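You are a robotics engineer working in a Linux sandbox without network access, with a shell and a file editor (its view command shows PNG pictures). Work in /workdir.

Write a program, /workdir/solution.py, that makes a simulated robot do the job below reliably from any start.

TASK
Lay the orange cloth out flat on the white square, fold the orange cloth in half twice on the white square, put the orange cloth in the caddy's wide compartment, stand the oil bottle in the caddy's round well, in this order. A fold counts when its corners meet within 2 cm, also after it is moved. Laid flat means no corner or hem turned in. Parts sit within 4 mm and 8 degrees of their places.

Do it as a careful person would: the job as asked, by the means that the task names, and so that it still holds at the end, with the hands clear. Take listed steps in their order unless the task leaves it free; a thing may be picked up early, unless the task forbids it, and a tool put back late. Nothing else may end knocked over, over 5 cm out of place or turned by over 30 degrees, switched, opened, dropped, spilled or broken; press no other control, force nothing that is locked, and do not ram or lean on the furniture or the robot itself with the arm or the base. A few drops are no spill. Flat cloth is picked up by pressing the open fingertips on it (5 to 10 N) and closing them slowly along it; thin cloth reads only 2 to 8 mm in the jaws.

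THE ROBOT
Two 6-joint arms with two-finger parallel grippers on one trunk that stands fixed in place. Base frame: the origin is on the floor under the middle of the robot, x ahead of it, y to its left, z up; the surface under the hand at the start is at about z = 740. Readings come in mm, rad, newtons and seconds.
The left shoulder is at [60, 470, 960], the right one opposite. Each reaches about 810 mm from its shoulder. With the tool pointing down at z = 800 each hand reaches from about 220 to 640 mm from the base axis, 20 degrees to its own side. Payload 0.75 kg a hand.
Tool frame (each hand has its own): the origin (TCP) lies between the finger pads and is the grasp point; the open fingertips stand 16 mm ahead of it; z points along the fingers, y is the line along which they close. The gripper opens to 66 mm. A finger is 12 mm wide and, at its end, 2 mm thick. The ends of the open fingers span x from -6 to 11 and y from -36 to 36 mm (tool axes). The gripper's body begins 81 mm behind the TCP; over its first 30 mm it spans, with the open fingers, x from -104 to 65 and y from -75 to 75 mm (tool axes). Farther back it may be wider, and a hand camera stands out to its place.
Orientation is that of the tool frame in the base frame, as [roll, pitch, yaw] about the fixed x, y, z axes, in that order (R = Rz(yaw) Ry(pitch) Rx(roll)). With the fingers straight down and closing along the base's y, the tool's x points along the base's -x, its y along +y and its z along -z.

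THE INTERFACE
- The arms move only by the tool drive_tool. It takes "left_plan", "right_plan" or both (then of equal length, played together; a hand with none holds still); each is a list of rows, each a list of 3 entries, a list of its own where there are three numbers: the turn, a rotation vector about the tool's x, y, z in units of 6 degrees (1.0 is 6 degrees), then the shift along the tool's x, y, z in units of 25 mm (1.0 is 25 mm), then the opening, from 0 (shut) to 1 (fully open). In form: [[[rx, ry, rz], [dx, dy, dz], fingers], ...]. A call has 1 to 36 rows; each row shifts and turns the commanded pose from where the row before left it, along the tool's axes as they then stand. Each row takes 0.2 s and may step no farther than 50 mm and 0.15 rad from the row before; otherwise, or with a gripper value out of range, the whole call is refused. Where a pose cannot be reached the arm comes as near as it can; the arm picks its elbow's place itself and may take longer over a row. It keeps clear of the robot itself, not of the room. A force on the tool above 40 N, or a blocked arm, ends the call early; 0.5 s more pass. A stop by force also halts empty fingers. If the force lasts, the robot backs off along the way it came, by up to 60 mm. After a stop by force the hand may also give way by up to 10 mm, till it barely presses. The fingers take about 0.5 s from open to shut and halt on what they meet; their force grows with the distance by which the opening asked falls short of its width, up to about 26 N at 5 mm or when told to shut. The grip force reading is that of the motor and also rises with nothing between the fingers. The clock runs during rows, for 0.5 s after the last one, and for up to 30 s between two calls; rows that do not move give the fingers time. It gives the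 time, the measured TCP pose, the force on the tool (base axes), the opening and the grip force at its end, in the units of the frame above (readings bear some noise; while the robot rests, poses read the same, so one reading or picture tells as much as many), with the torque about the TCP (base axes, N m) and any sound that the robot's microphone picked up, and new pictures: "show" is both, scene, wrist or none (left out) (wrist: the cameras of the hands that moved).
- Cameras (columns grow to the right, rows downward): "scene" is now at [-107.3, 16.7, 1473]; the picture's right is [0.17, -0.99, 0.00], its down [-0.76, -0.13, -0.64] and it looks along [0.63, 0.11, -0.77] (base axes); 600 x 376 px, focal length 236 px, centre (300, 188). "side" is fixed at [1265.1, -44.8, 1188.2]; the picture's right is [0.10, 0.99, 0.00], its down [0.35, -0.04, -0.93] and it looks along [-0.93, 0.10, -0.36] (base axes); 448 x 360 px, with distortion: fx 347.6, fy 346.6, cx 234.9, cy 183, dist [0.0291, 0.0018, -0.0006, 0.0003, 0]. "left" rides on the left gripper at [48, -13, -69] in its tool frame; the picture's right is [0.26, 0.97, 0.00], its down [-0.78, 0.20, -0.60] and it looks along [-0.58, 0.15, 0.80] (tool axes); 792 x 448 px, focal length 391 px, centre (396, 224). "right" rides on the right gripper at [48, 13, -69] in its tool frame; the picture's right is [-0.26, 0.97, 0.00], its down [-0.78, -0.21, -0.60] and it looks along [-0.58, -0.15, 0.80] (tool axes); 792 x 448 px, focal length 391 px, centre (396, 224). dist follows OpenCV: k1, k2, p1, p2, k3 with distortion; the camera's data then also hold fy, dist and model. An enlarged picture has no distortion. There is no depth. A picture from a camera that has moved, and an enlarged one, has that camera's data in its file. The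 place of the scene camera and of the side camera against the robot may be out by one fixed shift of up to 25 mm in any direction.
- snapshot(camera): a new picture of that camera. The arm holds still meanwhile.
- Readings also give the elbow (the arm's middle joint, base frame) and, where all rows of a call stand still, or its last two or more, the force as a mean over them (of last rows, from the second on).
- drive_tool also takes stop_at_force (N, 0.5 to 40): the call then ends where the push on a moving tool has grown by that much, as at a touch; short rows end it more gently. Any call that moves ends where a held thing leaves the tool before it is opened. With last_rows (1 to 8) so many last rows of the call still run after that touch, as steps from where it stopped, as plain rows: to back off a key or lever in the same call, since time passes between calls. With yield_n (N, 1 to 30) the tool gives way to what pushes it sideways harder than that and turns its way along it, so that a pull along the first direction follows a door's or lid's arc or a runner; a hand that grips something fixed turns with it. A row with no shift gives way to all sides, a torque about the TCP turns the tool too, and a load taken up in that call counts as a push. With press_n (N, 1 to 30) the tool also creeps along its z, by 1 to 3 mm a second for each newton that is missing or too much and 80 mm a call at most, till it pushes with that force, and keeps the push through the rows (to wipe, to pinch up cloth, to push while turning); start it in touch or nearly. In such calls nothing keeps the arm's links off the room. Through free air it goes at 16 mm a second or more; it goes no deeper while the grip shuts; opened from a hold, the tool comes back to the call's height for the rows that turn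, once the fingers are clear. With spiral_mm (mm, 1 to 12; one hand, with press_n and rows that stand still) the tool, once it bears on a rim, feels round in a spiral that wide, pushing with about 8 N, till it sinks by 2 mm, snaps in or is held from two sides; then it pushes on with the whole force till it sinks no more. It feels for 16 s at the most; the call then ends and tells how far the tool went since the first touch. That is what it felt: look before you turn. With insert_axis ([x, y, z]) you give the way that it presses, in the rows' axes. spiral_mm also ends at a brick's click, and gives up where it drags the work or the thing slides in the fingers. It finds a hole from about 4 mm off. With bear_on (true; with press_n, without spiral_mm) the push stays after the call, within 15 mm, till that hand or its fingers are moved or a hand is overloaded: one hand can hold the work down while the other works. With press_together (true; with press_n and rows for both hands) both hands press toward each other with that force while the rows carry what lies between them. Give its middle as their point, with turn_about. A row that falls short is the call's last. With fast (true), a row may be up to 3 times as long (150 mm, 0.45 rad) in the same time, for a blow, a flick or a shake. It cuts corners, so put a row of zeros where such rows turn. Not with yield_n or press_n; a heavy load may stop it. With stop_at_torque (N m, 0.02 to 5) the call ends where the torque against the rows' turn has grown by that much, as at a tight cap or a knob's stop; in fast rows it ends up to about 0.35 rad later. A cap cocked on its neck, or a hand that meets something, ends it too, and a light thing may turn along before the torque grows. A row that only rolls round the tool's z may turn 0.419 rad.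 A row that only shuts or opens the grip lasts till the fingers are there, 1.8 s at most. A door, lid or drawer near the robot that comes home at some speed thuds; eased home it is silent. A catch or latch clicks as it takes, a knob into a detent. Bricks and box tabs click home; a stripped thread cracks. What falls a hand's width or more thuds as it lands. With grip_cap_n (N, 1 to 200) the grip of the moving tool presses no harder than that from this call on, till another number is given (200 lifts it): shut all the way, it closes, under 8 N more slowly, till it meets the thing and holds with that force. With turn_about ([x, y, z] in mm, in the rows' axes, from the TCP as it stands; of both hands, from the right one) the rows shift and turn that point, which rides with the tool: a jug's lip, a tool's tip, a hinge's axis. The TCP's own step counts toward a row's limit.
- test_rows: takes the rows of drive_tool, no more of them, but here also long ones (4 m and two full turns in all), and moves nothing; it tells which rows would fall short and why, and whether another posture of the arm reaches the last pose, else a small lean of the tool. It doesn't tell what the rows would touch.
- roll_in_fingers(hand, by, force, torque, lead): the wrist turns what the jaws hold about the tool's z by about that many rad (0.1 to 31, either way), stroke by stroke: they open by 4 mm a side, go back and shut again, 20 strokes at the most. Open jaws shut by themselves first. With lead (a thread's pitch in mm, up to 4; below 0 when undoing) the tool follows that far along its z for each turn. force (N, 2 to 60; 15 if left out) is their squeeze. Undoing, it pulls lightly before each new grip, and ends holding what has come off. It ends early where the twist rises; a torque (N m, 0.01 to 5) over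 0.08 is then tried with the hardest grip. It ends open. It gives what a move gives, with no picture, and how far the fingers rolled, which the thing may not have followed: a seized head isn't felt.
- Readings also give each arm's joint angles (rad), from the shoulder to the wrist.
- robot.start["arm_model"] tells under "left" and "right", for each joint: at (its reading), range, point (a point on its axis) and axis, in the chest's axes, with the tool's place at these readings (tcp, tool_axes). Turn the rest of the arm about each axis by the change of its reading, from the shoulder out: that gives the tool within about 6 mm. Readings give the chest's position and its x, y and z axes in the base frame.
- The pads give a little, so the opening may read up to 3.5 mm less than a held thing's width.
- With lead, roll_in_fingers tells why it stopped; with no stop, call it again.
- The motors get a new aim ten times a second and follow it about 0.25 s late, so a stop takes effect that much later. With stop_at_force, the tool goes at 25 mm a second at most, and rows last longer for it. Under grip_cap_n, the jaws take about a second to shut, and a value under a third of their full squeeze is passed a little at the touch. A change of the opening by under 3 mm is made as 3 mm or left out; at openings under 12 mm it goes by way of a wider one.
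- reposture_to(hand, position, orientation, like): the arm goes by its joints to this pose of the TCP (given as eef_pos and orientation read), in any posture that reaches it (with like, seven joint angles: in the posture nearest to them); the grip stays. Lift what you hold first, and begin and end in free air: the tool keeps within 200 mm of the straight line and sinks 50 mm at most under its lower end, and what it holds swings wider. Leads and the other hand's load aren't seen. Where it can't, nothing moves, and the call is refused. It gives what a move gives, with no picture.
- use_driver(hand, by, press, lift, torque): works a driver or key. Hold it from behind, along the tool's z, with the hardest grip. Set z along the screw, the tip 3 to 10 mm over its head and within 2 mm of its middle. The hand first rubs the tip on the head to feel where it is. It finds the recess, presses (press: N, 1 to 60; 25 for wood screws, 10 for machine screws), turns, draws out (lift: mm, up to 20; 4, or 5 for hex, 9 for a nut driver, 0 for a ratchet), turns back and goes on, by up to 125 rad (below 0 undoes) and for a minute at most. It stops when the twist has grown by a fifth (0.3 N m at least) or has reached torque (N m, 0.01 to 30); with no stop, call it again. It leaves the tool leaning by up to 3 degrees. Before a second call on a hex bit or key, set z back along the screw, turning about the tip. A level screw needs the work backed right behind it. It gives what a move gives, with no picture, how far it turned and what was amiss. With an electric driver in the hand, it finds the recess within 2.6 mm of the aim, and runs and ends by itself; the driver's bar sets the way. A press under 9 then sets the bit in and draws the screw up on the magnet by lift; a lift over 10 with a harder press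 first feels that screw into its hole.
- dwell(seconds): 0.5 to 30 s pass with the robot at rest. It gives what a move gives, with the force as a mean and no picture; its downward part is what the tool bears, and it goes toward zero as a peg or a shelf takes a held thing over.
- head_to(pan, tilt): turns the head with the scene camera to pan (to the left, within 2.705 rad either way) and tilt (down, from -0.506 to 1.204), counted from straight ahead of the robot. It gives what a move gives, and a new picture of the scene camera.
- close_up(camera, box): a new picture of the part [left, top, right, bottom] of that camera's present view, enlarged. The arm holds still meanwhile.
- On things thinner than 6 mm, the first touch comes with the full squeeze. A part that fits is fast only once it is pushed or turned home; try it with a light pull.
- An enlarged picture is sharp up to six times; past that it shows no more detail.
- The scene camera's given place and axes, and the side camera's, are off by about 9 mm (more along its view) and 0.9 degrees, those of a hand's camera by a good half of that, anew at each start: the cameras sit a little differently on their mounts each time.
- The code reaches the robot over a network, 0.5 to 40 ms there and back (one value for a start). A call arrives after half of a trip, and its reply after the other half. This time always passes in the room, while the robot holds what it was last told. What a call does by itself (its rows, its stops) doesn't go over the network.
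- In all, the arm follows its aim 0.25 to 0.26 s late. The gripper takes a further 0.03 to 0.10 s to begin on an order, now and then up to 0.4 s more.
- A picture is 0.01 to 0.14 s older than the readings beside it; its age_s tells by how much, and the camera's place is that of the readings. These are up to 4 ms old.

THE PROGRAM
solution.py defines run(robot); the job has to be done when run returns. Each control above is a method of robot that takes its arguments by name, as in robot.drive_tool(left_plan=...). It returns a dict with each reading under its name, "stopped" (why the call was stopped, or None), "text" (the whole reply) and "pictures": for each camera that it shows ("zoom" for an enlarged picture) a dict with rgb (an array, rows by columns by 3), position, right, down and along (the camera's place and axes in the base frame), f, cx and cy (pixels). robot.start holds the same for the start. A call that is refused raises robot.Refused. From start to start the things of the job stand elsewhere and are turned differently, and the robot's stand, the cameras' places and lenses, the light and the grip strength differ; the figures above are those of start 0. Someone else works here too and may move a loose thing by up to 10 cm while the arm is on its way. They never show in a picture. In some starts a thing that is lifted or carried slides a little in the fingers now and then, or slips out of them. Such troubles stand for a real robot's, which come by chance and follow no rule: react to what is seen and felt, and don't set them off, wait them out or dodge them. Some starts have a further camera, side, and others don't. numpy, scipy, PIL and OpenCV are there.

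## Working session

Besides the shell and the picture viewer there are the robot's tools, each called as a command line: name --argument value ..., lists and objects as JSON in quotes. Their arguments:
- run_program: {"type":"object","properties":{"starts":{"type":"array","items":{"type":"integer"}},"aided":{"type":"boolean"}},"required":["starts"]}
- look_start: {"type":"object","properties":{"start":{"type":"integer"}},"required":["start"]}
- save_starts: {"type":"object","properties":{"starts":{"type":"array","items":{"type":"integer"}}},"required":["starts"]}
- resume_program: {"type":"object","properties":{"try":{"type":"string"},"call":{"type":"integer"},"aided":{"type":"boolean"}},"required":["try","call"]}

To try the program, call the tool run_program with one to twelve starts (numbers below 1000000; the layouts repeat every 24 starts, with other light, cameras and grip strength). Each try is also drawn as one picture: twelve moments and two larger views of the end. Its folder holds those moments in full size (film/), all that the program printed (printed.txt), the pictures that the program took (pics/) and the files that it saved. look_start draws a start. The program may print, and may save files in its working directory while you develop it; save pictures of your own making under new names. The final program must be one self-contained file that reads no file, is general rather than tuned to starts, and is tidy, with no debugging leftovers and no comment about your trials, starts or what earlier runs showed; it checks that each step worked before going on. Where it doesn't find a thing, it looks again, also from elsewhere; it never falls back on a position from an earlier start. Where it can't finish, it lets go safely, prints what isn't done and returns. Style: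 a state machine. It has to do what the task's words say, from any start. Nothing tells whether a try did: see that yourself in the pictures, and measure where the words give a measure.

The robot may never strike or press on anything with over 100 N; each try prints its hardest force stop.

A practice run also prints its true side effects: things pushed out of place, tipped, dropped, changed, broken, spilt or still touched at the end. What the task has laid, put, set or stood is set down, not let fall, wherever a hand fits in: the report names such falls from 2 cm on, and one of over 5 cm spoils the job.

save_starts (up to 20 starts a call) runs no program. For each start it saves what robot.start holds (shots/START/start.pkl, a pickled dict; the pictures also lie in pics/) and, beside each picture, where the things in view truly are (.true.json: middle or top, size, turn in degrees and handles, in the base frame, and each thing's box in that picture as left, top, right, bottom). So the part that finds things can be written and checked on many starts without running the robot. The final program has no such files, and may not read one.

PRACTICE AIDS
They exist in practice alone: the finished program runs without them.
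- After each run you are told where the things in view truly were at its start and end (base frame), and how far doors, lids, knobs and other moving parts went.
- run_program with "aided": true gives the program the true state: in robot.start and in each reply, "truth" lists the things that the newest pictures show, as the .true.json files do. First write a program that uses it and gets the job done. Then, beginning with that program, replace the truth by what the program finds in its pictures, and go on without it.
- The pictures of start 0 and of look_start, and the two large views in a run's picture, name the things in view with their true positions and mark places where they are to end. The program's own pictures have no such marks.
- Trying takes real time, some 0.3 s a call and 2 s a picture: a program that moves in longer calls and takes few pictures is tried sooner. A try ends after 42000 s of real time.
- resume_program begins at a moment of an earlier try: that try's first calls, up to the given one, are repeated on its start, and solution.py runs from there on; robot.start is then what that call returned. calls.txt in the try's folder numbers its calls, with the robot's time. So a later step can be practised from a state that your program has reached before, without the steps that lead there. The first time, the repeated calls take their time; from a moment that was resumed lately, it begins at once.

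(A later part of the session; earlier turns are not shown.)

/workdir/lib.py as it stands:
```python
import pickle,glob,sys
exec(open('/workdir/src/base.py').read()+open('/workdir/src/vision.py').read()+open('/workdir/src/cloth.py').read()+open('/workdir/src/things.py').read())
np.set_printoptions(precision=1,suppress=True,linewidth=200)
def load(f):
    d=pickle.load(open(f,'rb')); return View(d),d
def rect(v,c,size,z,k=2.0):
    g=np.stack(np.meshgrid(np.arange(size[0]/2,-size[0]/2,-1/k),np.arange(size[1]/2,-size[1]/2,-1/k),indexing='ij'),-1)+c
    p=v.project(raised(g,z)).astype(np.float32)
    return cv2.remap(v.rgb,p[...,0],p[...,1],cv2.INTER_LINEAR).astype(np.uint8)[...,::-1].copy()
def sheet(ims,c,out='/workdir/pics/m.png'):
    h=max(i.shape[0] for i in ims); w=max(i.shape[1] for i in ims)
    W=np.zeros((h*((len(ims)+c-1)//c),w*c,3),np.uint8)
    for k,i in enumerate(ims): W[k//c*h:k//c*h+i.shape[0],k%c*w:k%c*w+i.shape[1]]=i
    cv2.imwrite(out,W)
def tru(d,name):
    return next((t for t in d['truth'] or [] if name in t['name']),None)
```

```bash
cd /workdir && cat src/base.py && cat mk.sh build.sh final.sh && cat src/r28.py src/r46.py
```

```text
"""Lay a cloth flat, fold it twice, put it in a caddy and stand a bottle in the caddy's well.

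Lengths are in mm and angles in rad, in the base frame. A pose is (tip, axes): the point between
the fingertips and the tool's axes as columns.
"""
import collections
import copy
import itertools
import re

import cv2
import numpy as np
from scipy import ndimage, optimize
from scipy.spatial.transform import Rotation

HANDS = ("left", "right")
SIDE = {"left": 1.0, "right": -1.0}
OTHER = {"left": "right", "right": "left"}
SHOULDER = {hand: np.array([60.0, 470.0 * SIDE[hand], 960.0]) for hand in HANDS}
UPPER_ARM, FOREARM, WRIST_TO_TIP, TCP_TO_TIP = 305.9, 300.0, 216.0, 16.0
WRIST_REACH, TIP_REACH = 586.0, 772.0
LOWEST_ELBOW = (302.0, 47.0)
FRICTION = np.array([1.5, 3.3, 5.9, 3.2, 2.8, 3.1]) / 1000
LOADED_FRICTION = np.array([0.0, 9.7, 0.0, 0.0, 0.0, 0.0]) / 1000
SAG = np.array([0.0, 20.2, 12.9, 0.0, 0.0, 0.0]) / 1000
COMPLIANCE = np.array([0.0, 2.2, 3.0, 0.0, 12.0, 0.0]) / 1e6  # rad per N mm
REVERSAL = np.array([1.0, 3.0, 3.0, 3.0, 3.0, 3.0]) / 1000
FULL_OPEN = 66.0
FINGER_CORNERS = np.array([[8.3, -33.8, 0.0], [8.3, 33.8, 0.0]])
STAND_FRONT, STAND_TOP = 208.0, 833.0
UP = np.array([0.0, 0.0, 1.0])

TABLE = 740.0
TABLE_FRONT, TABLE_RIGHT = 300.0, 550.0  # from the middle of the white square
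SQUARE = 380.0
CLOTH = 300.0
CADDY_TOP, CADDY_FLOOR = TABLE + 40.0, TABLE + 6.0
COMPARTMENT = np.array([196.0, 190.0])
STOWED_CORNER = np.array([72.0, -66.0])  # where the folded cloth's corners come to lie, from the compartment's middle
WELL, WELL_TO_COMPARTMENT = 41.5, 126.5
BOTTLE, BOTTLE_HEIGHT, CAP, CAP_HEIGHT = 40.0, 114.0, 23.5, 16.0


# ---------------------------------------------------------------- geometry

def norm(v):
    return float(np.linalg.norm(v))


def unit(v):
    return np.asarray(v, float) / (norm(v) + 1e-12)


def heading(angle):
    return np.array([np.cos(angle), np.sin(angle)])


def bearing(v):
    return float(np.arctan2(v[1], v[0]))


def wrapped(angle, period=2 * np.pi):
    return (angle + period / 2) % period - period / 2


def cross2(a, b):
    return a[..., 0] * b[..., 1] - a[..., 1] * b[..., 0]


def turned(points, angle):
    c, s = np.cos(angle), np.sin(angle)
    return np.asarray(points, float) @ np.array([[c, s], [-s, c]])


def raised(points, z):
    points = np.asarray(points, float)[..., :2]
    return np.concatenate([points, np.full_like(points[..., :1], z)], -1)


def rectangle(middle, size, yaw=0.0):
    return middle[:2] + turned(np.array([[-0.5, -0.5], [0.5, -0.5], [0.5, 0.5], [-0.5, 0.5]]) * size, yaw)


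def spin(vector):
    return cv2.Rodrigues(np.asarray(vector, float))[0]


def attitude(yaw=0.0, tilt=0.0):
    """Tool axes with the fingers down, leaning by tilt toward the heading yaw; the jaws close level."""
    return spin(UP * yaw) @ spin([0.0, -tilt, 0.0]) @ np.diag([-1.0, 1.0, -1.0])


# ---------------------------------------------------------------- the arms

def radial(hand, point):
    return bearing(np.asarray(point)[:2] - SHOULDER[hand][:2])


def extension(hand, tip, axes):
    """How far the arm is stretched; low poses count for more, since the elbow stays above the shoulder."""
    wrist = tip - WRIST_TO_TIP * axes[:, 2] - SHOULDER[hand]
    from_elbow = np.hypot(max(norm(wrist[:2]) - LOWEST_ELBOW[0], 0.0), min(wrist[2] - LOWEST_ELBOW[1], 0.0))
    return max(norm(wrist), WRIST_REACH + from_elbow - (FOREARM - 8.0))


def joint_lines(hand, tip, axes):
    """A point on each joint's axis, and the axis, with the elbow up."""
    shoulder, wrist = SHOULDER[hand], tip - WRIST_TO_TIP * axes[:, 2]
    along, length = unit(wrist - shoulder), norm(wrist - shoulder)
    across = unit(np.cross(UP, along))
    foot = (UPPER_ARM ** 2 - FOREARM ** 2 + length ** 2) / (2 * length)
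    elbow = shoulder + foot * along + np.sqrt(max(UPPER_ARM ** 2 - foot ** 2, 0.0)) * np.cross(along, across)
    forearm = unit(wrist - elbow)
    return ([shoulder, shoulder, elbow, wrist, wrist, wrist],
            [UP, across, across, forearm, unit(np.cross(forearm, axes[:, 2])), axes[:, 2]])


def wrist_bend(hand, tip, axes):
    """How far the tool is bent from the forearm's line, below zero if upward; at zero the wrist locks."""
    _, lines = joint_lines(hand, tip, axes)
    normal = np.cross(lines[3], axes[:, 2])
    return float(np.sign(normal @ lines[1]) * np.arctan2(norm(normal), lines[3] @ axes[:, 2]))


def wrist_roll(hand, tip, axes):
    """The angle of the last joint, which can't pass half a turn."""
    bend = joint_lines(hand, tip, axes)[1][4]
    return float(np.arctan2(np.cross(axes[:, 1], bend) @ axes[:, 2], bend @ axes[:, 1]))


def swing_and_twist(hand, before, after, go_round):
    """The swing of the tool's z and the twist about it from one pose to another.

    Where the wrist's stop is in the way, the twist goes the long way round, or else ends before the stop.
    """
    normal = np.cross(before[1][:, 2], after[1][:, 2])
    swing = unit(normal) * np.arctan2(norm(normal), before[1][:, 2] @ after[1][:, 2])
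    swung = spin(swing) @ before[1]
    twist = bearing(swung.T @ after[1][:, 0])
    roll = wrist_roll(hand, *before)
    roll += wrapped(wrist_roll(hand, after[0], swung) - roll) - twist
    return swing, twist + (2 * np.pi * np.round(roll / (2 * np.pi)) if go_round else roll - np.clip(roll, -2.8, 2.8))


def displaced(lines, offsets, tip, axes):
    """The pose after each joint has turned by its offset."""
    for point, axis, angle in list(zip(*lines, offsets))[::-1]:
        turn = spin(axis * angle)
        tip, axes = point + turn @ (tip - point), turn @ axes
    return tip, axes


def within_reach(hand, tip, axes):
    """The axes, leant away from the shoulder or toward it just as far as the arm needs."""
    across = raised(heading(radial(hand, tip) + np.pi / 2), 0.0)
    for _ in range(180):
        if extension(hand, tip, axes) <= WRIST_REACH:
            break
        axes = spin(-0.01 * across) @ axes
    for _ in range(90):
        back = spin(0.01 * across) @ axes
        if wrist_bend(hand, tip, axes) >= 0.3 or extension(hand, tip, back) > WRIST_REACH:
            break
        axes = back
    return axes


def lean_from(partner, place, yaw):
    """The tilt that keeps a hand's body clear of the other hand."""
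    if partner is None:
        return 0.0
    toward = partner[:2] - place[:2]
    return float(heading(yaw) @ unit(toward) * np.interp(norm(toward), [220.0, 310.0], [0.45, 0.0]))


def level_attitude(hand, tip, yaw, partner=None):
    """The most upright (yaw, tilt) with level jaws, as near to yaw as the arm reaches; or None."""
    outward = radial(hand, tip)
    wanted = wrapped(yaw - outward, np.pi)
    for share in np.linspace(1.0, 0.0, 11):
        swing = wanted * share
        for tilt in np.arange(max(0.0, lean_from(partner, tip, outward + swing)), 0.81, 0.02):
            if extension(hand, tip, attitude(outward + swing, tilt)) <= WRIST_REACH - 3:
                if abs(np.sin(swing)) * np.sin(tilt) < 0.3:
                    return outward + swing, tilt
                break
    return None


def joint_turns(lines, before, after):
    """How far each joint turns on a short way between two poses."""
    effect = np.array([np.append(np.cross(axis, after[0] - point), 200 * axis) for point, axis in zip(*lines)]).T
    change = np.append(after[0] - before[0], 200 * Rotation.from_matrix(after[1] @ before[1].T).as_rotvec())
    return np.linalg.solve(effect.T @ effect + 25 * np.eye(6), effect.T @ change)


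def levers(lines, place):
    """For each joint, the lever of a downward force at this place."""
    return np.array([axis @ np.cross(place - point, -UP) for point, axis in zip(*lines)])


def joint_lag(lines, tip, axes, trend, push):
    """How far each joint rests from its command: by weight, by friction against its trend (-1 to 1) and by a push down."""
    load = levers(lines, tip - 120 * axes[:, 2]) / 500
    return SAG * load - trend * (FRICTION + LOADED_FRICTION * load) - push * COMPLIANCE * levers(lines, tip)


class Arms:
    """Drives both hands to true poses, allowing for the joints' offsets, sag and friction."""

    def __init__(self, robot):
        self.robot = robot
        self.last = robot.start
        self.offsets = {hand: np.zeros(6) for hand in HANDS}
        self.trend = {hand: np.zeros(6) for hand in HANDS}
        self.opening = {hand: self.width(hand) if self.width(hand) > 12 else 0.0 for hand in HANDS}
        self.sent, self.aims, self.unsure = {}, {}, set()
        for hand in HANDS:
            self.take_over(hand)

    def take_over(self, hand):
        """Rows are relative to the robot's own command; this makes that command known, as after a stop."""
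        tip, axes = self.pose(hand)
        self.trend[hand] = np.zeros(6)
        for retreat in (0.0, 20.0):
            self.aims[hand] = tip + retreat * unit(SHOULDER[hand] - tip), axes
            self.sent[hand] = sent_tip, sent_axes = self.command(hand, self.aims[hand], self.trend[hand], 0.0)
            try:
                self.last = self.robot.reposture_to(
                    hand=hand, position=(sent_tip - TCP_TO_TIP * sent_axes[:, 2]).tolist(),
                    orientation=Rotation.from_matrix(sent_axes).as_euler("xyz").tolist(), like=self.last[hand + "_joint angles"])
                self.unsure.discard(hand)
                return
            except self.robot.Refused:
                continue
        self.sent[hand], self.aims[hand] = self.reading(hand), self.pose(hand)
        self.unsure.add(hand)

    def command(self, hand, pose, trend, push):
        """What the robot has to be told for the tool to come to rest in this true pose."""
        lines = joint_lines(hand, *pose)
        return displaced(lines, -self.offsets[hand] - joint_lag(lines, *pose, trend, push), *pose)

    def reading(self, hand):
        axes = Rotation.from_euler("xyz", self.last[hand + "_orientation"]).as_matrix()
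        return np.array(self.last[hand + "_eef_pos"]) + TCP_TO_TIP * axes[:, 2], axes

    def pose(self, hand):
        reading = self.reading(hand)
        return displaced(joint_lines(hand, *reading), self.offsets[hand], *reading)

    def aim(self, hand):
        return self.aims[hand]

    def miss(self, hand):
        return self.pose(hand)[0] - self.aims[hand][0]

    def width(self, hand):
        return self.last[hand + "_grip_width"]

    def rows(self, hand, track):
        """The rows for a track, the command and trend that they end with, and whether they fell behind."""
        rows, behind = [], False
        (tip, axes), before, trend = self.sent[hand], self.aims[hand], self.trend[hand]
        for *wanted, opening, push in track:
            lines = joint_lines(hand, *wanted)
            trend = np.clip(trend + joint_turns(lines, before, wanted) / REVERSAL, -1, 1)
            if push:
                trend[1:3] = np.sign(levers(lines, wanted[0])[1:3])
            new_tip, new_axes = self.command(hand, wanted, trend, push)
            shift = axes.T @ (new_tip - TCP_TO_TIP * new_axes[:, 2] - tip + TCP_TO_TIP * axes[:, 2])
            turn = Rotation.from_matrix(axes.T @ new_axes).as_rotvec()
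            behind = norm(shift) > 50.0 or norm(turn) > 0.152
            shift = shift * min(1.0, 49.5 / (norm(shift) + 1e-9)) * (norm(shift) > 0.02)
            turn = turn * min(1.0, 0.148 / (norm(turn) + 1e-9)) * (norm(turn) > 1e-4)
            rows.append([(np.degrees(turn) / 6).tolist(), (shift / 25).tolist(),
                         float(np.clip(opening / FULL_OPEN, 0, 1))])
            new_axes = axes @ spin(turn)
            tip, axes = tip + axes @ shift + TCP_TO_TIP * (new_axes[:, 2] - axes[:, 2]), new_axes
            before = wanted
        return rows, (tip, axes), trend, behind

    def play(self, tracks, through_slips=True, **options):
        """Plays a (tip, axes, opening, downward push) for each row and hand. False if something cut it short.

        Thin cloth that settles in the jaws reads like a slip, so the caller checks whether it is really gone.
        """
        count = len(next(iter(tracks.values())))
        first, spare = 0, 3
        while first < count:
            plans = {hand: self.rows(hand, track[first:first + 36]) for hand, track in tracks.items()}
            if spare and count - first < 36 and any(plan[3] for plan in plans.values()):
                tracks = {hand: track + track[-1:] for hand, track in tracks.items()}
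                count, spare = count + 1, spare - 1
                continue
            self.last = self.robot.drive_tool(**{hand + "_plan": plans[hand][0] for hand in plans}, **options)
            stopped = self.last["stopped"] or ""
            cut = bool(stopped) or "out of reach" in self.last["text"]
            for hand, (rows, end, trend, _) in plans.items():
                self.sent[hand], self.trend[hand], self.opening[hand] = end, trend, rows[-1][2] * FULL_OPEN
                self.aims[hand] = tracks[hand][first + len(rows) - 1][:2]
            for hand in HANDS if cut else ():
                self.take_over(hand)
            slip = re.search(r"row (\d+).*left the tool", stopped)
            if cut and not (slip and through_slips):
                return False
            first += int(slip.group(1)) if slip else 36
        return True

    def move(self, paths, speed=220.0, push=0.0, go_round=True, **options):
        """Moves hands together through equally many waypoints (tip, axes, opening); None keeps a value."""
        now = {hand: (*self.aim(hand), self.opening[hand]) for hand in paths}
        tracks = {hand: [] for hand in paths}
        for points in zip(*paths.values()):
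            goals, turns, count = {}, {}, 1.0
            for hand, point in zip(paths, points):
                tip, axes, opening = (old if new is None else new
                                      for old, new in zip(now[hand], (*point, None, None)))
                tip = tip - unit(tip - SHOULDER[hand]) * max(0.0, norm(tip - SHOULDER[hand]) - TIP_REACH)
                turns[hand] = swing, twist = swing_and_twist(hand, now[hand][:2], (tip, within_reach(hand, tip, axes)), go_round)
                goals[hand] = tip, spin(swing) @ now[hand][1] @ spin(twist * UP), opening
                count = max(count, norm(tip - now[hand][0]) / (0.2 * speed), norm(np.append(*turns[hand])) / 0.135)
            for share in np.linspace(0, 1, int(np.ceil(count - 1e-6)) + 1)[1:]:
                for hand in paths:
                    tip = now[hand][0] + share * (goals[hand][0] - now[hand][0])
                    swing, twist = turns[hand]
                    axes = within_reach(hand, tip, spin(share * swing) @ now[hand][1] @ spin(share * twist * UP))
                    opening = goals[hand][2]
                    if opening > 12:
                        opening = max(12.0, now[hand][2] + share * (opening - now[hand][2]))
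                    tracks[hand].append((tip, axes, opening, push))
            now = goals
        return self.play(tracks, **options)

    def rest(self, hands, rows=1, **options):
        return self.play({hand: [(*self.aim(hand), self.opening[hand], 0.0)] * rows for hand in hands}, **options)
#!/bin/sh
# mk.sh RUN_FOLDER src/rN.py : builds a resume program with that run's calibration
cd /workdir; echo "ST = $(grep -m1 STATE runs/$1/log.txt | cut -c7-)" > /tmp/st.py; shift; ./build.sh /tmp/st.py "$@"
#!/bin/sh
cd /workdir; cat src/base.py src/vision.py src/cloth.py src/things.py src/handling.py src/grip.py src/job_look.py src/job_flat.py src/job_fold.py src/job_bottle.py src/exp_common.py src/e4.py "$@" > solution.py; python3 -m py_compile solution.py
#!/bin/sh
cd /workdir; cat src/base.py src/vision.py src/cloth.py src/things.py src/handling.py src/grip.py src/job_look.py src/job_flat.py src/job_fold.py src/job_bottle.py src/main.py > solution.py; python3 -m py_compile solution.py
def rel(J, tag):
    if not J.t or not hasattr(J, 'ids'): return
    C = TC(J); print('REL', tag, {n: (C[k] - C[J.ids['Br']]).round().astype(int).tolist() for n, k in J.ids.items() if n != 'Br'}, 'max', int(max(norm(C[i] - C[j]) for i in range(4) for j in range(i))))
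class Exp(Dev):
    def fold_once(self):
        C = TC(self); r = np.argsort(C[:, 1])[:2]; l = np.argsort(C[:, 1])[2:]; r = r[np.argsort(C[r, 0])]; l = l[np.argsort(C[l, 0])]
        self.ids = dict(Br=r[0], Tr=r[1], Tl=l[1], Bl=l[0]); return super().fold_once()
    def spread(self):
        super().spread(); rel(self, self.tag)
    def fold_twice(self):
        self.tag = 'check_half'; return super().fold_twice()
    def check_quarter(self):
        s = super().check_quarter()
        if self.cloth is not None:
            sh = Sheet(self.cloth); self.zoom('quarter_z', sh.middle, (200, 230))
        return s
def run(robot):
    J = begin(robot, Exp); A = J.arms; state = J.survey if getattr(robot, "flat", False) else J.take_tip
    while state and (A.last['time_s'] < 400 or J.done[0]):
        state = step(J, state)
    print('END', state, A.last['time_s'], J.done)
class Exp5(Exp):
    def look_beside(self, hand, corner, yaw, floor, back, height):
        cu = self.eyes.close_up
        def spy(*a):
            v = cu(*a); self.keep('corner_w0' if hand == 'right' else 'caddy_w0', v, None, self.t); return v
        self.eyes.close_up = spy
        try: return super().look_beside(hand, corner, yaw, floor, back, height)
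        finally: self.eyes.close_up = cu
    def judge_fold(self, spread):
        print('   SEEN', spread); return super().judge_fold(spread)
    def check_quarter(self):
        return Dev.check_quarter(self)
def run(robot):
    J = begin(robot, Exp5); A = J.arms; state = J.survey if getattr(robot, "flat", False) else J.take_tip
    while state and (A.last['time_s'] < 560 or J.done[0]):
        state = step(J, state)
    print('END', state, A.last['time_s'], J.done)
```

```bash
cd /workdir && cat an105.py && ls runs | sed 's/_start.*//' | sort | uniq -c | tail -22 && cat src/exp_common.py src/e4.py
```

```text
# stack offsets by layout
from lib import *
import re
out=[]
for r in sys.argv[1:]:
  for D in sorted(glob.glob(f'runs/{r}_start*/')):
    L=open(D+'log.txt').read().split('\n')
    looks=[(i,l.split()[2],int(l.split()[1])) for i,l in enumerate(L) if l.startswith('LOOK')]
    P=lambda lk:pickle.load(open(D+'v%02d_%s.pkl'%(lk[2],lk[1]),'rb'))
    T=lambda lk:np.array(P(lk)['truth']['own_corners'])
    for i,l in enumerate(L):
        if not l.startswith('## fold_once'): continue
        before=[k for k in looks if k[0]<i][-1]; after=[k for k in looks if k[0]>i][:4]
        if [k[1] for k in after]!=['hang','check_half','pat_corner','check_quarter']: continue
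        C=T(before); rr=np.argsort(C[:,1])[:2]; ll=np.argsort(C[:,1])[2:]; rr=rr[np.argsort(C[rr,0])]; ll=ll[np.argsort(C[ll,0])]; Br,Tr,Tl,Bl=rr[0],rr[1],ll[1],ll[0]
        H,F,Q=(T(k) for k in after[1:]); sp=lambda C:max(norm(a-b) for a in C for b in C)
        d=P(before); S=d['square']; h=P(after[1]); lh=h['hands']['left']; dS=d['dS']
        fan=[x for x in L[after[1][0]:after[2][0]] if x.strip().startswith('fan<')][-1]; end=np.array(re.search(r'l \[(.*?)\]',fan).group(1).split(),float); lag=np.array(re.search(r'lag\[(.*?)\]',fan).group(1).split(),float)
        f=lambda v:'%4d%4d'%tuple(v[:2])
        out.append((round(S[0],-1),'%s/%s S%d,%3d w%d |half Tr-Br%s Tl-Bl%s tilt%.2f|end-Br y%4d reach%d lag%s|Br moved%s|Tl-Tr%s Bl-Br%s sp%2d'%(r,D[14:-1],round(S[0],-1),round(S[1],-1),norm(H[Bl]-H[Br]),f(H[Tr]-H[Br]),f(H[Tl]-H[Bl]),np.arccos(-lh[1][2,2]),end[1]-dS[1]-H[Br,1],norm(end[:2]-SHOULDER['left'][:2]),f(lag),f(F[Br]-H[Br]),f(Q[Tl]-Q[Tr]),f(Q[Bl]-Q[Br]),sp(Q))))
out.sort(reverse=True); print('\n'.join(o[1] for o in out))
     12 045
      1 046
      1 047
      1 048
      2 049
     12 050
      1 051
      1 052
      1 053
      1 054
      1 055
     12 056
     12 057
     12 058
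     12 059
     12 060
     12 061
     12 062
     12 063
     12 064
     12 065
     12 066

import time, pickle, builtins
_LOG = open('log.txt', 'w')
def print(*a):
    builtins.print(*a, file=_LOG, flush=True)
T0 = time.time()
np.set_printoptions(precision=1, suppress=True, linewidth=200)
def log(A, tag):
    s = f"{tag:10s} t={A.last['time_s']:.1f} real={time.time()-T0:.0f}"
    for h in HANDS:
        s += f" | {h[0]} aim{A.aim[h][0]} got{A.read(h)[0]} F{A.force(h)} w{A.width(h)}"
    print(s)
def truth(r, name='orange cloth'):
    for t in r.get('truth') or []:
        if t['name'] == name: return t
def proj(c, P):
    d = np.asarray(P, float) - c['position']
    return np.stack([c['cx'] + c['f'] * (d @ c['right']) / (d @ c['along']), c['cy'] + c['f'] * (d @ c['down']) / (d @ c['along'])], -1)
def zoom(robot, name, cam, P, r):
    uv = proj(cam, P); k = cam['f'] * r / ((np.asarray(P) - cam['position']) @ cam['along'])
    H, W = cam['rgb'].shape[:2]
    rep = robot.close_up(camera=name, box=[int(max(0, uv[0] - k)), int(max(0, uv[1] - k)), int(min(W, uv[0] + k)), int(min(H, uv[1] + k))])
    t = truth(rep)
    if t: print('   cloth', t.get('own_corners'), t.get('lies_open'), t.get('top_z'), {k: v for k, v in t.items() if k not in ('own_corners','lies_open','top_z','name','corners')})
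    return rep

import inspect
def chain(n=2):
    names = [f.function for f in inspect.stack(0)[2:9] if f.function not in ('move', 'play', 'rest', 'step', 'run', '<dictcomp>', 'wrapped_put')]
    return '<'.join(names[:n])
class Dev(Job):
    n = 0; tag = ''; t = None; dS = np.zeros(2)
    def __init__(self, robot):
        super().__init__(robot); A = self.arms; H = self.handler; play = A.play; put = H.put_down
        def logged(tracks, **k):
            ok = play(tracks, **k); who = chain()
            if not who.startswith(('park', 'shots', 'step_aside', 'let_go')) or not ok:
                print(f"  {who:24s}{'' if ok else ' CUT'} t={A.last['time_s']:.1f}" + ''.join(f" | {h[0]} {A.pose(h)[0]} lag{A.miss(h)} F{np.round(A.last[h + '_contact_force']).astype(int)} w{A.width(h)}" for h in tracks))
            return ok
        def wrapped_put(*a, **k):
            self.hang(); return put(*a, **k)
        pinch = H.pinch
        def logged_pinch(ps, **k):
            C = TC(self) if self.t else None
            print('  PINCH', [(p.hand[0], p.middle.round().tolist(), 'yaw %.2f tilt %.2f askew %.2f op %d' % (p.yaw, p.tilt, p.askew, p.opening), C is not None and int(np.linalg.norm(C[:, :2] - (p.middle - p.line * (p.opening / 2 - 2)), axis=1).min())) for p in ps])
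            return pinch(ps, **k)
        A.play, H.put_down, H.pinch = logged, wrapped_put, logged_pinch
    def hang(self):
        A = self.arms; hs = [h for h in HANDS if h in self.handler.held]
        if not hs: return
        P = np.mean([A.pose(h)[0] for h in hs], 0); z = P[2]
        v = self.eyes.scene(np.vstack([raised(rectangle(P, (240, 380)), TABLE), raised(rectangle(P, (60, 380)), z + 30)]))
        self.t = truth(self.robot.seen); self.keep('hang', v, None, self.t)
        if self.t: print('   hand->corners', {h: np.linalg.norm(TC(self) - A.pose(h)[0], axis=1).round().astype(int).tolist() for h in hs})
    def see_cloth(self):
        o = super().see_cloth(); self.t = truth(self.robot.seen)
        self.keep(self.tag, self.view, o, self.t)
        if o is not None and (o.area > .7 * 9e4 or self.tag.startswith('check')):
            s = Sheet(o); print('   sheet sides', s.sides, 'fill %.3f' % s.fill, 'gaps', s.gaps, 'cuts', s.cuts, 'wav', np.array(s.waviness), 'yaw %.2f' % s.yaw, 'mid', s.middle - self.square)
        if self.t and self.tag.startswith('check'): self.spread()
        return o
    def spread(self):
        C = TC(self); print('   SPREAD', self.tag, sorted(int(norm(C[i] - C[j])) for i in range(4) for j in range(i)))
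    def see_caddy(self):
        v = super().see_caddy(); self.keep('caddy_' + self.tag, v, None, truth(self.robot.seen))
        if self.well is not None: print('   well', self.well - self.square, 'yaw %.2f' % self.caddy_yaw, 'covered', len(covered_floor(v, self.well, self.caddy_yaw)))
        return v
    def watch_grip(self):
        ok = super().watch_grip(); v = self.eyes.wrist('left'); g = self.grip; foot = g.foot(*self.arms.pose('left')); b = truth(self.arms.last, 'oil bottle')
        print('   GRIP foot', foot, ok, 'changed', g.offset - g.first[0], 'swing %.2f' % (g.tilt - g.first[1]), 'well_error', g.well_error, b and {k: b[k] for k in b if k in ('top', 'middle', 'centre')}); self.keep('grip', v, None, None); return ok
    def check_stowed(self):
        s = super().check_stowed(); self.look_caddy(); return s
    def look_caddy(self):
        M = self.well - WELL_TO_COMPARTMENT * heading(self.caddy_yaw)
        v = self.eyes.scene(raised(rectangle(M, (280, 300)), 760)); self.t = truth(self.robot.seen); self.keep('stowed', v, None, self.t); self.spread()
    def keep(self, tag, v, o, t):
        self.n += 1
        print('LOOK', self.n, tag, 'area %.2f' % (o.area / 9e4) if o else None, t and np.array(t['own_corners']).astype(int).tolist(), t and (t['lies_open'], t['top_z']), 'real %d' % (time.time() - T0))
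        pickle.dump(dict(rgb=v.rgb.astype(np.uint8), position=v.position, right=v.axes[:, 0], down=v.axes[:, 1], along=v.axes[:, 2], f=v.f, cx=v.centre[0] + .5, cy=v.centre[1] + .5, square=self.square, truth=t, hands={h: (*self.arms.pose(h), self.arms.width(h)) for h in HANDS}, dS=self.dS, well=self.well, caddy_yaw=self.caddy_yaw), open(f'v{self.n:02d}_{tag}.pkl', 'wb'))
        im = np.ascontiguousarray(v.rgb.astype(np.uint8)[..., ::-1])
        if o:
            cv2.polylines(im, [v.project(raised(o.points, 741.5)).round().astype(np.int32)], True, (255, 0, 0), 1)
            for p in o.tips:
                u = v.project(raised(p.place, 741.5)).astype(int); cv2.putText(im, '%d/%.1f' % (np.degrees(p.angle), p.cornerness), tuple(u), 0, .4, (0, 90, 0), 1)
        if t:
            for k, c in enumerate(t['own_corners']):
                cv2.circle(im, tuple(v.project(np.array(c) + np.r_[self.dS, 0]).astype(int)), 3, (0, 0, 255), -1)
        cv2.imwrite(f'a{self.n:02d}_{tag}.jpg', im)
    def zoom(self, tag, P, r):
        v = self.eyes.scene(raised(rectangle(P, r), TABLE)); self.keep(tag, v, None, self.t)
    def wrist_view(self, tag, hand):
        self.arms.rest([hand], show='wrist'); self.keep(tag, self.eyes.wrist(hand), None, self.t)

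class Spy:
    def __init__(self, robot):
        self.r = robot; self.start = robot.start; self.Refused = robot.Refused; self.seen = robot.start; self.calls = 0
    def __getattr__(self, name):
        def call(**k):
            r = getattr(self.r, name)(**k); self.calls += 1
            if name == 'close_up' or r.get('pictures'): self.seen = r
            if r.get('stopped') or 'out of reach' in r['text']: print('  STOP', name, r.get('stopped'), [l for l in r['text'].split('\n') if 'out of reach' in l])
            for l in r['text'].split('\n'):
                if 'sound' in l or 'hear' in l or 'microphone' in l: print('  SOUND', l)
            return r
        return call

def begin(robot, cls=Dev):
    J = cls(Spy(robot)); A = J.arms; state = J.find_square
    while state == J.find_square: state = step(J, state)
    S = J.square; t = truth(robot.start, 'white square')
    J.dS = S - np.array(t['top'][:2]) if t else np.zeros(2); print('dS', J.dS)
    print('STATE', dict(square=S.tolist(), dS=J.dS.tolist(), offsets={h: A.offsets[h].round(5).tolist() for h in HANDS}, mount={h: J.eyes.mount[h].round(5).tolist() for h in HANDS}, pos=J.eyes.whole.position.tolist(), axes=J.eyes.whole.axes.tolist()))
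    J.var = int(round(robot.start['left_eef_pos'][0] * 10))
    return J

def TC(J): return np.array(J.t['own_corners']) + np.r_[J.dS, 0]
def step(J, state):
    J.tag = state.__name__; print('##', J.tag, J.arms.last['time_s'], 'call', J.robot.calls); return state()

def restore(robot, st, cls=Dev):
    J = cls(Spy(robot)); A = J.arms
    J.square, J.dS = np.array(st['square']), np.array(st['dS'])
    for h in HANDS:
        A.offsets[h] = np.array(st['offsets'][h]); J.eyes.mount[h] = np.array(st['mount'][h]); A.aims[h] = A.pose(h)
    J.eyes.whole = View(robot.snapshot(camera='scene')['pictures']['scene']).placed(np.array(st['pos']), np.array(st['axes']))
    J.var = 0
    return J
```

```bash
cd /workdir && python3 an105.py 063 064 065 066 | cut -c1-175
```

```text
066/90 S600, 10 w306 |half Tr-Br   2   2 Tl-Bl   1  -2 tilt0.12|end-Br y  17 reach686 lag   0   0|Br moved  -1  -1|Tl-Tr  -7  -4 Bl-Br  -2  22 sp23
066/90 S600, 10 w290 |half Tr-Br  10   6 Tl-Bl  18   9 tilt0.23|end-Br y  26 reach660 lag   0   3|Br moved   0   0|Tl-Tr  -8  -5 Bl-Br  -4  22 sp23
066/84 S600, 10 w311 |half Tr-Br  11   3 Tl-Bl   4   3 tilt0.14|end-Br y  19 reach690 lag   2   1|Br moved  -3  -1|Tl-Tr  -1   1 Bl-Br  11  27 sp29
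066/84 S600, 10 w297 |half Tr-Br  -7   4 Tl-Bl   1  -3 tilt0.20|end-Br y  17 reach676 lag   0   2|Br moved  -1   0|Tl-Tr  -4  -4 Bl-Br   1   6 sp17
065/66 S600, 10 w285 |half Tr-Br  16 -15 Tl-Bl   2  -4 tilt0.21|end-Br y   1 reach671 lag   0   0|Br moved  -2   0|Tl-Tr -11  -2 Bl-Br  13 -16 sp26
065/60 S600, 10 w287 |half Tr-Br   3   9 Tl-Bl   9  13 tilt0.23|end-Br y  20 reach673 lag   0   1|Br moved  -1  -1|Tl-Tr  -9 -16 Bl-Br  -4  24 sp32
064/82 S600, 10 w309 |half Tr-Br   2  -1 Tl-Bl   6   3 tilt0.12|end-Br y  22 reach680 lag  -1   0|Br moved  -1   0|Tl-Tr  -9  -7 Bl-Br  -2  12 sp21
064/82 S600, 10 w295 |half Tr-Br   5   3 Tl-Bl   2   4 tilt0.23|end-Br y  18 reach673 lag  -1   0|Br moved  -2   1|Tl-Tr  -8 -14 Bl-Br   0   8 sp20
063/82 S600, 10 w316 |half Tr-Br   3   3 Tl-Bl   4  -2 tilt0.12|end-Br y  20 reach691 lag   0   1|Br moved  -2  -1|Tl-Tr  -5  -5 Bl-Br   4   9 sp14
066/95 S590, 20 w311 |half Tr-Br   6   4 Tl-Bl   1   1 tilt0.11|end-Br y  14 reach680 lag   0  -1|Br moved  -7  -3|Tl-Tr  -6  -2 Bl-Br   4  15 sp20
066/95 S590, 20 w296 |half Tr-Br   8   8 Tl-Bl   1   7 tilt0.21|end-Br y  13 reach665 lag   0   0|Br moved   0   1|Tl-Tr -14 -16 Bl-Br   2   7 sp22
065/71 S590, 20 w316 |half Tr-Br   0  -3 Tl-Bl   3  -3 tilt0.11|end-Br y  15 reach673 lag  -1   0|Br moved  -1  -2|Tl-Tr  -1   6 Bl-Br   3   4 sp 7
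066/92 S550, 50 w295 |half Tr-Br  15   8 Tl-Bl   9   9 tilt0.18|end-Br y   4 reach650 lag   0   2|Br moved   0  -1|Tl-Tr  -3 -13 Bl-Br   9   7 sp17
066/88 S550, 60 w314 |half Tr-Br  -9   9 Tl-Bl   4   0 tilt0.07|end-Br y   5 reach655 lag   0  -1|Br moved   0   0|Tl-Tr   2  -1 Bl-Br   5   5 sp 9
066/85 S550, 10 w318 |half Tr-Br  -1   8 Tl-Bl   1   2 tilt0.13|end-Br y  17 reach664 lag   1   0|Br moved  -2  -1|Tl-Tr  -7 -12 Bl-Br   3   7 sp19
065/68 S550, 50 w317 |half Tr-Br   8   6 Tl-Bl   2  -2 tilt0.13|end-Br y  11 reach661 lag   0   1|Br moved  -1   0|Tl-Tr  12   1 Bl-Br  25  10 sp27
065/68 S550, 50 w314 |half Tr-Br  -3   7 Tl-Bl   6  -5 tilt0.09|end-Br y   3 reach656 lag  -2   0|Br moved   0   0|Tl-Tr  -2  -2 Bl-Br   1   3 sp12
065/64 S550, 60 w297 |half Tr-Br   8   8 Tl-Bl   8   5 tilt0.18|end-Br y   1 reach653 lag  -1   0|Br moved  -1   0|Tl-Tr  -8 -19 Bl-Br   6   6 sp21
065/64 S550, 60 w294 |half Tr-Br   4   3 Tl-Bl   0   3 tilt0.18|end-Br y  -2 reach651 lag   2   0|Br moved   0   0|Tl-Tr -12 -14 Bl-Br  -6  -9 sp18
065/61 S550, 10 w317 |half Tr-Br   7   3 Tl-Bl  -2  -7 tilt0.10|end-Br y   7 reach677 lag  -1  -1|Br moved   0   0|Tl-Tr -10   7 Bl-Br   2  -8 sp19
065/61 S550, 10 w317 |half Tr-Br   2  -3 Tl-Bl  -6 -16 tilt0.11|end-Br y  12 reach669 lag   0   1|Br moved  -1   0|Tl-Tr  -4  16 Bl-Br   7   0 sp18
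064/81 S550, 60 w318 |half Tr-Br  -1   4 Tl-Bl   5  -2 tilt0.11|end-Br y   3 reach659 lag   0  -1|Br moved  -3  -1|Tl-Tr  -3 -14 Bl-Br  -1 -10 sp14
064/74 S550, 60 w314 |half Tr-Br   4   1 Tl-Bl   3   0 tilt0.12|end-Br y   0 reach658 lag   1   0|Br moved  -2  -2|Tl-Tr  -4 -11 Bl-Br   0  -5 sp13
063/81 S550, 60 w312 |half Tr-Br   4   2 Tl-Bl   2   4 tilt0.08|end-Br y   0 reach658 lag   0   0|Br moved  -1  -1|Tl-Tr  -9 -17 Bl-Br  -4  -9 sp19
063/74 S550, 60 w316 |half Tr-Br  11   9 Tl-Bl   2   6 tilt0.08|end-Br y  10 reach652 lag   0   1|Br moved  -4  -2|Tl-Tr  -4  -9 Bl-Br  13   9 sp16
066/94 S500, 10 w310 |half Tr-Br   0   2 Tl-Bl   3  -3 tilt0.10|end-Br y   5 reach649 lag   0   0|Br moved  -1   0|Tl-Tr   6   0 Bl-Br  10   4 sp12
066/94 S500, 10 w294 |half Tr-Br  -1   3 Tl-Bl   8  -4 tilt0.18|end-Br y  -1 reach635 lag  -1   0|Br moved   0   1|Tl-Tr   0  -1 Bl-Br   0   1 sp12
066/91 S500, 10 w317 |half Tr-Br   0   4 Tl-Bl   1  -3 tilt0.10|end-Br y   8 reach657 lag   0  -1|Br moved  -1   0|Tl-Tr  -2  -5 Bl-Br   3   3 sp12
066/89 S500, 20 w295 |half Tr-Br   4  -1 Tl-Bl   3  -4 tilt0.19|end-Br y   0 reach628 lag  -1   0|Br moved   0   0|Tl-Tr  -9  -2 Bl-Br  -2  -6 sp 9
066/86 S500, 10 w311 |half Tr-Br   2  -5 Tl-Bl   2  -6 tilt0.06|end-Br y   0 reach653 lag   0   0|Br moved  -1  -3|Tl-Tr   5  14 Bl-Br   8   4 sp14
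066/86 S500, 10 w298 |half Tr-Br -15  -9 Tl-Bl   4 -16 tilt0.20|end-Br y  -3 reach641 lag   0  -1|Br moved  -9  -5|Tl-Tr  24  15 Bl-Br   8  -5 sp28
065/70 S500, 10 w295 |half Tr-Br  10   0 Tl-Bl   1  -4 tilt0.17|end-Br y   0 reach632 lag   0   0|Br moved   1  -5|Tl-Tr  -4  -1 Bl-Br   4  -5 sp10
065/70 S500, 10 w294 |half Tr-Br   4   6 Tl-Bl   4  -2 tilt0.16|end-Br y   2 reach634 lag   3   1|Br moved  -1   0|Tl-Tr  -4  -5 Bl-Br   4   3 sp12
065/67 S500,  0 w316 |half Tr-Br  -2   0 Tl-Bl   1  -4 tilt0.08|end-Br y   7 reach655 lag   0   1|Br moved  -2  -1|Tl-Tr   2   0 Bl-Br   4   5 sp11
065/67 S500,  0 w312 |half Tr-Br  -2  -2 Tl-Bl   3  -4 tilt0.08|end-Br y   5 reach650 lag  -1   2|Br moved  -2  -1|Tl-Tr   0  -2 Bl-Br   3  -1 sp 6
065/65 S500, 20 w310 |half Tr-Br  -3   0 Tl-Bl  -5  -7 tilt0.11|end-Br y   6 reach646 lag   0   0|Br moved  -1  -1|Tl-Tr  -7  18 Bl-Br   4   3 sp20
065/65 S500, 20 w297 |half Tr-Br   7  14 Tl-Bl   2   6 tilt0.17|end-Br y   3 reach635 lag   0   0|Br moved  -1   0|Tl-Tr  -1 -14 Bl-Br   7   3 sp17
065/62 S500, 10 w312 |half Tr-Br  -5   3 Tl-Bl   8  -3 tilt0.09|end-Br y   3 reach649 lag   0   0|Br moved  -1  -1|Tl-Tr  -2  -2 Bl-Br   1  -1 sp 7
065/62 S500, 10 w293 |half Tr-Br   2   2 Tl-Bl   1  -2 tilt0.19|end-Br y   0 reach634 lag   1  -1|Br moved   3   1|Tl-Tr -14 -11 Bl-Br  -4  -3 sp19
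064/83 S500,-90 w316 |half Tr-Br  -1   0 Tl-Bl   3  -3 tilt0.10|end-Br y  16 reach729 lag   0   0|Br moved   1   0|Tl-Tr -19 -15 Bl-Br -11  -7 sp24
064/78 S500, 10 w292 |half Tr-Br  -1   1 Tl-Bl  -5  -4 tilt0.18|end-Br y   1 reach629 lag  -2   0|Br moved  -3  -1|Tl-Tr   3  17 Bl-Br   1   1 sp17
064/75 S500,  0 w294 |half Tr-Br   2  -3 Tl-Bl   1  -6 tilt0.18|end-Br y   0 reach649 lag   0   1|Br moved  -1  -1|Tl-Tr   1   3 Bl-Br   6  -5 sp11
063/83 S500,-90 w316 |half Tr-Br   1   1 Tl-Bl   4  -2 tilt0.10|end-Br y  20 reach721 lag   1   0|Br moved  -4  -2|Tl-Tr  -6  -9 Bl-Br  -4   0 sp10
063/78 S500, 10 w300 |half Tr-Br  18 -15 Tl-Bl   5  -1 tilt0.08|end-Br y -12 reach653 lag   0   0|Br moved  -2  -2|Tl-Tr  -8  -4 Bl-Br  15 -15 sp22
063/75 S500,  0 w295 |half Tr-Br   0   9 Tl-Bl   4   4 tilt0.18|end-Br y   3 reach645 lag   0   0|Br moved   1   2|Tl-Tr   8  -7 Bl-Br   5  -1 sp14
064/77 S490,110 w296 |half Tr-Br   4   4 Tl-Bl   6  -2 tilt0.20|end-Br y   4 reach605 lag   1   2|Br moved   2   0|Tl-Tr  -4 -10 Bl-Br   0   2 sp11
064/73 S490, 10 w316 |half Tr-Br  -6   9 Tl-Bl   4   0 tilt0.07|end-Br y  -3 reach661 lag   0  -1|Br moved  -3  -2|Tl-Tr  -3 -20 Bl-Br   0 -11 sp20
063/77 S490,110 w296 |half Tr-Br   3   2 Tl-Bl   4  -3 tilt0.20|end-Br y   4 reach606 lag  -1   1|Br moved  -1  -1|Tl-Tr  -7   0 Bl-Br  -2   2 sp 8
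063/73 S490, 10 w299 |half Tr-Br  16 -15 Tl-Bl   6  -2 tilt0.09|end-Br y -15 reach657 lag   0   0|Br moved  -8  -5|Tl-Tr  -2 -10 Bl-Br  15 -26 sp30
064/72 S460, 60 w296 |half Tr-Br   1   5 Tl-Bl -12 -13 tilt0.19|end-Br y   6 reach621 lag   0   0|Br moved  -1   0|Tl-Tr  -2  -1 Bl-Br   2  -1 sp 7
063/72 S460, 60 w285 |half Tr-Br   3   2 Tl-Bl   4   7 tilt0.18|end-Br y   3 reach621 lag  -1   2|Br moved   0   0|Tl-Tr -10 -10 Bl-Br  -4   5 sp15
064/76 S450, 10 w296 |half Tr-Br   3   7 Tl-Bl   8   1 tilt0.21|end-Br y   3 reach633 lag   0   1|Br moved  -1   0|Tl-Tr  -6 -17 Bl-Br  -2  -6 sp18
063/76 S450, 10 w297 |half Tr-Br   4   2 Tl-Bl   9   0 tilt0.18|end-Br y   3 reach638 lag   0   1|Br moved  -1   0|Tl-Tr  -5 -10 Bl-Br   0  -5 sp11
064/79 S440, 60 w314 |half Tr-Br   3  -3 Tl-Bl  -3  -5 tilt0.08|end-Br y   2 reach633 lag   0   2|Br moved  -2  -2|Tl-Tr -12  13 Bl-Br   2  -7 sp19
063/79 S440, 60 w311 |half Tr-Br   2  -4 Tl-Bl  18  -5 tilt0.10|end-Br y   0 reach624 lag   0   1|Br moved  -1  -1|Tl-Tr -11  14 Bl-Br -14 -16 sp27
063/79 S440, 60 w309 |half Tr-Br   4   3 Tl-Bl   2   8 tilt0.08|end-Br y   3 reach632 lag   0   1|Br moved  -1   0|Tl-Tr -12 -22 Bl-Br  -1  -3 sp25
066/87 S410, 10 w307 |half Tr-Br   1  -3 Tl-Bl   7  -2 tilt0.09|end-Br y   5 reach648 lag  -3   3|Br moved  -1   0|Tl-Tr  -6  -3 Bl-Br   0   3 sp 9
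066/87 S410, 10 w297 |half Tr-Br   0   3 Tl-Bl   5  -2 tilt0.16|end-Br y   0 reach639 lag   0   1|Br moved  -1   0|Tl-Tr  -3 -11 Bl-Br  -3  -4 sp15
065/63 S410, 10 w297 |half Tr-Br   3   2 Tl-Bl   3   0 tilt0.15|end-Br y   0 reach643 lag   0   0|Br moved  -1   0|Tl-Tr  -3 -11 Bl-Br   2  -2 sp11
065/63 S410, 10 w294 |half Tr-Br   3   0 Tl-Bl  12  -1 tilt0.15|end-Br y  -1 reach643 lag   0   0|Br moved  -2   0|Tl-Tr  -5 -10 Bl-Br   3  -4 sp13
066/93 S400, 10 w295 |half Tr-Br   1   0 Tl-Bl   2  -4 tilt0.16|end-Br y   0 reach636 lag   0   0|Br moved   1  -1|Tl-Tr   2   0 Bl-Br   4   4 sp13
065/69 S400, 10 w294 |half Tr-Br   1  -4 Tl-Bl -15 -14 tilt0.17|end-Br y  -2 reach635 lag  -1   0|Br moved   1  -2|Tl-Tr  -4   0 Bl-Br  -5  -6 sp22
064/80 S400, 10 w310 |half Tr-Br  -1   2 Tl-Bl   2  -7 tilt0.09|end-Br y  -4 reach652 lag  -1   0|Br moved   1  -1|Tl-Tr -12 -11 Bl-Br  -5 -12 sp18
064/80 S400, 10 w297 |half Tr-Br   1  -3 Tl-Bl   0  -9 tilt0.20|end-Br y   7 reach631 lag   0   0|Br moved  -1  -1|Tl-Tr   2  16 Bl-Br   4   3 sp17
063/80 S400, 10 w317 |half Tr-Br  31  -7 Tl-Bl  23 -12 tilt0.07|end-Br y   4 reach653 lag   1   1|Br moved -11  -6|Tl-Tr -27  -9 Bl-Br  30  -4 sp32
063/80 S400, 10 w285 |half Tr-Br   3  13 Tl-Bl  21  12 tilt0.16|end-Br y   2 reach639 lag   0   0|Br moved   1   0|Tl-Tr  10  -2 Bl-Br   4  12 sp18
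```

```bash
cd /workdir && ls runs/066_start86 | tr '\n' ' ' && echo && grep -n -A22 '## take_spine' runs/066_start86/log.txt | cut -c1-200 | head -50; cat an90.py | head -40
```

```text
a01_survey.jpg a02_take_tip.jpg a03_hang.jpg a04_take_tail.jpg a05_take_tip.jpg a06_hang.jpg a07_take_tail.jpg a08_hang.jpg a09_take_apex.jpg a10_hang.jpg a11_survey.jpg a12_hang.jpg a13_survey.jpg a14_survey.jpg a15_survey.jpg a16_hang.jpg a17_check_half.jpg a18_pat_corner.jpg a19_check_quarter.jpg a20_corner_w0.jpg a21_caddy_take_spine.jpg a22_hang.jpg a23_check_stowed.jpg a24_caddy_check_stowed.jpg a25_stowed.jpg a26_caddy_w0.jpg a27_take_tip.jpg a28_hang.jpg a29_take_tail.jpg a30_hang.jpg a31_take_apex.jpg a32_hang.jpg a33_survey.jpg a34_survey.jpg a35_hang.jpg a36_survey.jpg a37_survey.jpg a38_hang.jpg a39_check_half.jpg a40_pat_corner.jpg a41_check_quarter.jpg a42_corner_w0.jpg a43_shake_out.jpg a44_hang.jpg a45_take_tail.jpg a46_take_tip.jpg a47_hang.jpg a48_take_tail.jpg a49_take_tip.jpg a50_hang.jpg a51_take_tail.jpg a52_take_tip.jpg a53_hang.jpg a54_take_tail.jpg a55_hang.jpg a56_take_apex.jpg a57_hang.jpg a58_survey.jpg a59_survey.jpg a60_hang.jpg a61_survey.jpg calls.txt film film.png log.txt pics printed.txt solution.py v01_survey.pkl v02_take_tip.pkl v03_hang.pkl v04_take_tail.pkl v05_take_tip.pkl v06_hang.pkl v07_take_tail.pkl v08_hang.pkl v09_take_apex.pkl v10_hang.pkl v11_survey.pkl v12_hang.pkl v13_survey.pkl v14_survey.pkl v15_survey.pkl v16_hang.pkl v17_check_half.pkl v18_pat_corner.pkl v19_check_quarter.pkl v20_corner_w0.pkl v21_caddy_take_spine.pkl v22_hang.pkl v23_check_stowed.pkl v24_caddy_check_stowed.pkl v25_stowed.pkl v26_caddy_w0.pkl v27_take_tip.pkl v28_hang.pkl v29_take_tail.pkl v30_hang.pkl v31_take_apex.pkl v32_hang.pkl v33_survey.pkl v34_survey.pkl v35_hang.pkl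 v36_survey.pkl v37_survey.pkl v38_hang.pkl v39_check_half.pkl v40_pat_corner.pkl v41_check_quarter.pkl v42_corner_w0.pkl v43_shake_out.pkl v44_hang.pkl v45_take_tail.pkl v46_take_tip.pkl v47_hang.pkl v48_take_tail.pkl v49_take_tip.pkl v50_hang.pkl v51_take_tail.pkl v52_take_tip.pkl v53_hang.pkl v54_take_tail.pkl v55_hang.pkl v56_take_apex.pkl v57_hang.pkl v58_survey.pkl v59_survey.pkl v60_hang.pkl v61_survey.pkl 
132:## take_spine 188.1 call 124
133-LOOK 21 caddy_take_spine None [[479, -116, 746], [477, -112, 746], [472, -126, 747], [471, -120, 744]] (0.26, 757.0) real 1229
134-   well [102.3 330. ] yaw 0.01 covered 0
135-  scoop<take_spine         t=192.3 | l [410.8  40.1 765.9] lag[ 2.6 -0.2 -1.3] F[-7  6  4] w44.7
136-  press_on<scoop           t=194.3 | l [409.7  38.  757.2] lag[ 1.5 -0.3 -0.1] F[ 2  0 10] w45.3
137-  scoop<take_spine         t=195.8 | l [408.2   9.9 758. ] lag[0.6 1.5 0.4] F[-8  8  4] w46.5
138-  scoop<take_spine         t=196.7 | l [406.5   5.1 768.6] lag[-1.   1.6 -1.1] F[ 0  1 -7] w46.5
139-  scoop<take_spine         t=198.7 | l [408.7  -9.  782.7] lag[ 1.4  1.4 -0.7] F[ 1 -1 -6] w5.7
140-## stow_cloth 198.7 call 130
141-  stow_cloth<<module>      t=199.6 | l [411.6  21.  778. ] lag[3.7 1.4 0. ] F[11 -9 -8] w5.7
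142-LOOK 22 hang None [[478, -108, 746], [476, -104, 746], [472, -118, 747], [471, -112, 744]] (0.24, 786.0) real 1280
143-   hand->corners {'left': [145, 141, 151, 146]}
144-  put_down<stow_cloth      t=205.6 | l [474.6 396.9 774.7] lag[ 0.4 -0.3  0.7] F[12 -1 -5] w5.1
145-## check_stowed 207.5 call 134
146-LOOK 23 check_stowed None [[546, 343, 758], [545, 314, 760], [541, 264, 755], [539, 268, 751]] (0.26, 772.0) real 1352
147-   SPREAD check_stowed [6, 29, 47, 50, 75, 79]
148-REL check_stowed {'Tr': [2, -4, 4], 'Tl': [6, 46, 9], 'Bl': [7, 75, 7]} max 79
149-LOOK 24 caddy_check_stowed None [[546, 343, 758], [545, 314, 760], [541, 264, 755], [539, 268, 751]] (0.26, 772.0) real 1353
150-   well [102.3 330. ] yaw 0.01 covered 9
151-LOOK 25 stowed None [[546, 343, 758], [545, 314, 760], [541, 264, 755], [539, 268, 751]] (0.26, 772.0) real 1353
152-   SPREAD check_stowed [6, 29, 47, 50, 75, 79]
153-REL check_stowed {'Tr': [2, -4, 4], 'Tl': [6, 46, 9], 'Bl': [7, 75, 7]} max 79
154-## check_layers 210.0 call 138
# stow: y shift of each corner at the lift and in the caddy
import re,glob,sys,numpy as np,itertools
rows=[]
for r in sys.argv[1:]:
  for D in sorted(glob.glob(f'runs/{r}_start*/')):
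    L=open(D+'log.txt').read(); i=L.rfind('## stow_cloth')
    if i<0 or 'REL check_stowed' not in L[i:]: continue
    a=re.findall(r'REL check_quarter (\{.*?\}) max (\d+)',L[:i])[-1]; q=np.array([[0,0,0]]+[eval(a[0])[k] for k in('Tr','Tl','Bl')],float)
    lk=lambda t,s:[np.array(eval(x),float) for x in re.findall(r'LOOK \d+ %s [^\[]*(\[\[.*?\]\])'%t,s)]
    Q=lk('check_quarter',L[:i])[-1]; o=list(min(itertools.permutations(range(4)),key=lambda o:abs(Q[list(o)]-Q[o[0]]-q).sum()))
    Hg=lk('hang',L[i:]); E=lk('check_stowed',L[i:])[0][o]; Q=Q[o]
    if not Hg: continue
    Hg=Hg[0][o]; top=re.findall(r'check_quarter .*, (\d+)\.0\) real',L[:i])[-1]
    sc=[l for l in L[:i].split('\n') if l.startswith('  scoop')][-4:]; P=[np.array(re.search(r'l \[(.*?)\]',l).group(1).split(),float) for l in sc]
    if len(sc)<4: continue
    w=float(sc[-1].split('w')[-1]); w2=[l.split(' w')[-1] for l in L[i:].split('\n') if l.startswith(('  stow','  put_down'))][:2]
    j=L[:i].rfind('## pat_c'); n=L[j:i].count('## take_spine'); e=(E-E[0])-(Q-Q[0])
    rows.append((e[3,1],'%s/%s n%d top%d depth%3d rise%3d w%4.1f>%s'%(r,D[14:-1],n,int(top)-740,P[0][1]-P[1][1]-14,P[2][2]-P[1][2],w,w2[-1]),'d0 %3d'%(q[2,1]-q[3,1]),'lift',(Hg-Q)[:,1].astype(int),'end',e[1:,1].astype(int),'x',e[1:,0].astype(int)))
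for r in sorted(rows,key=lambda r:r[0]): print(*r[1:])
```

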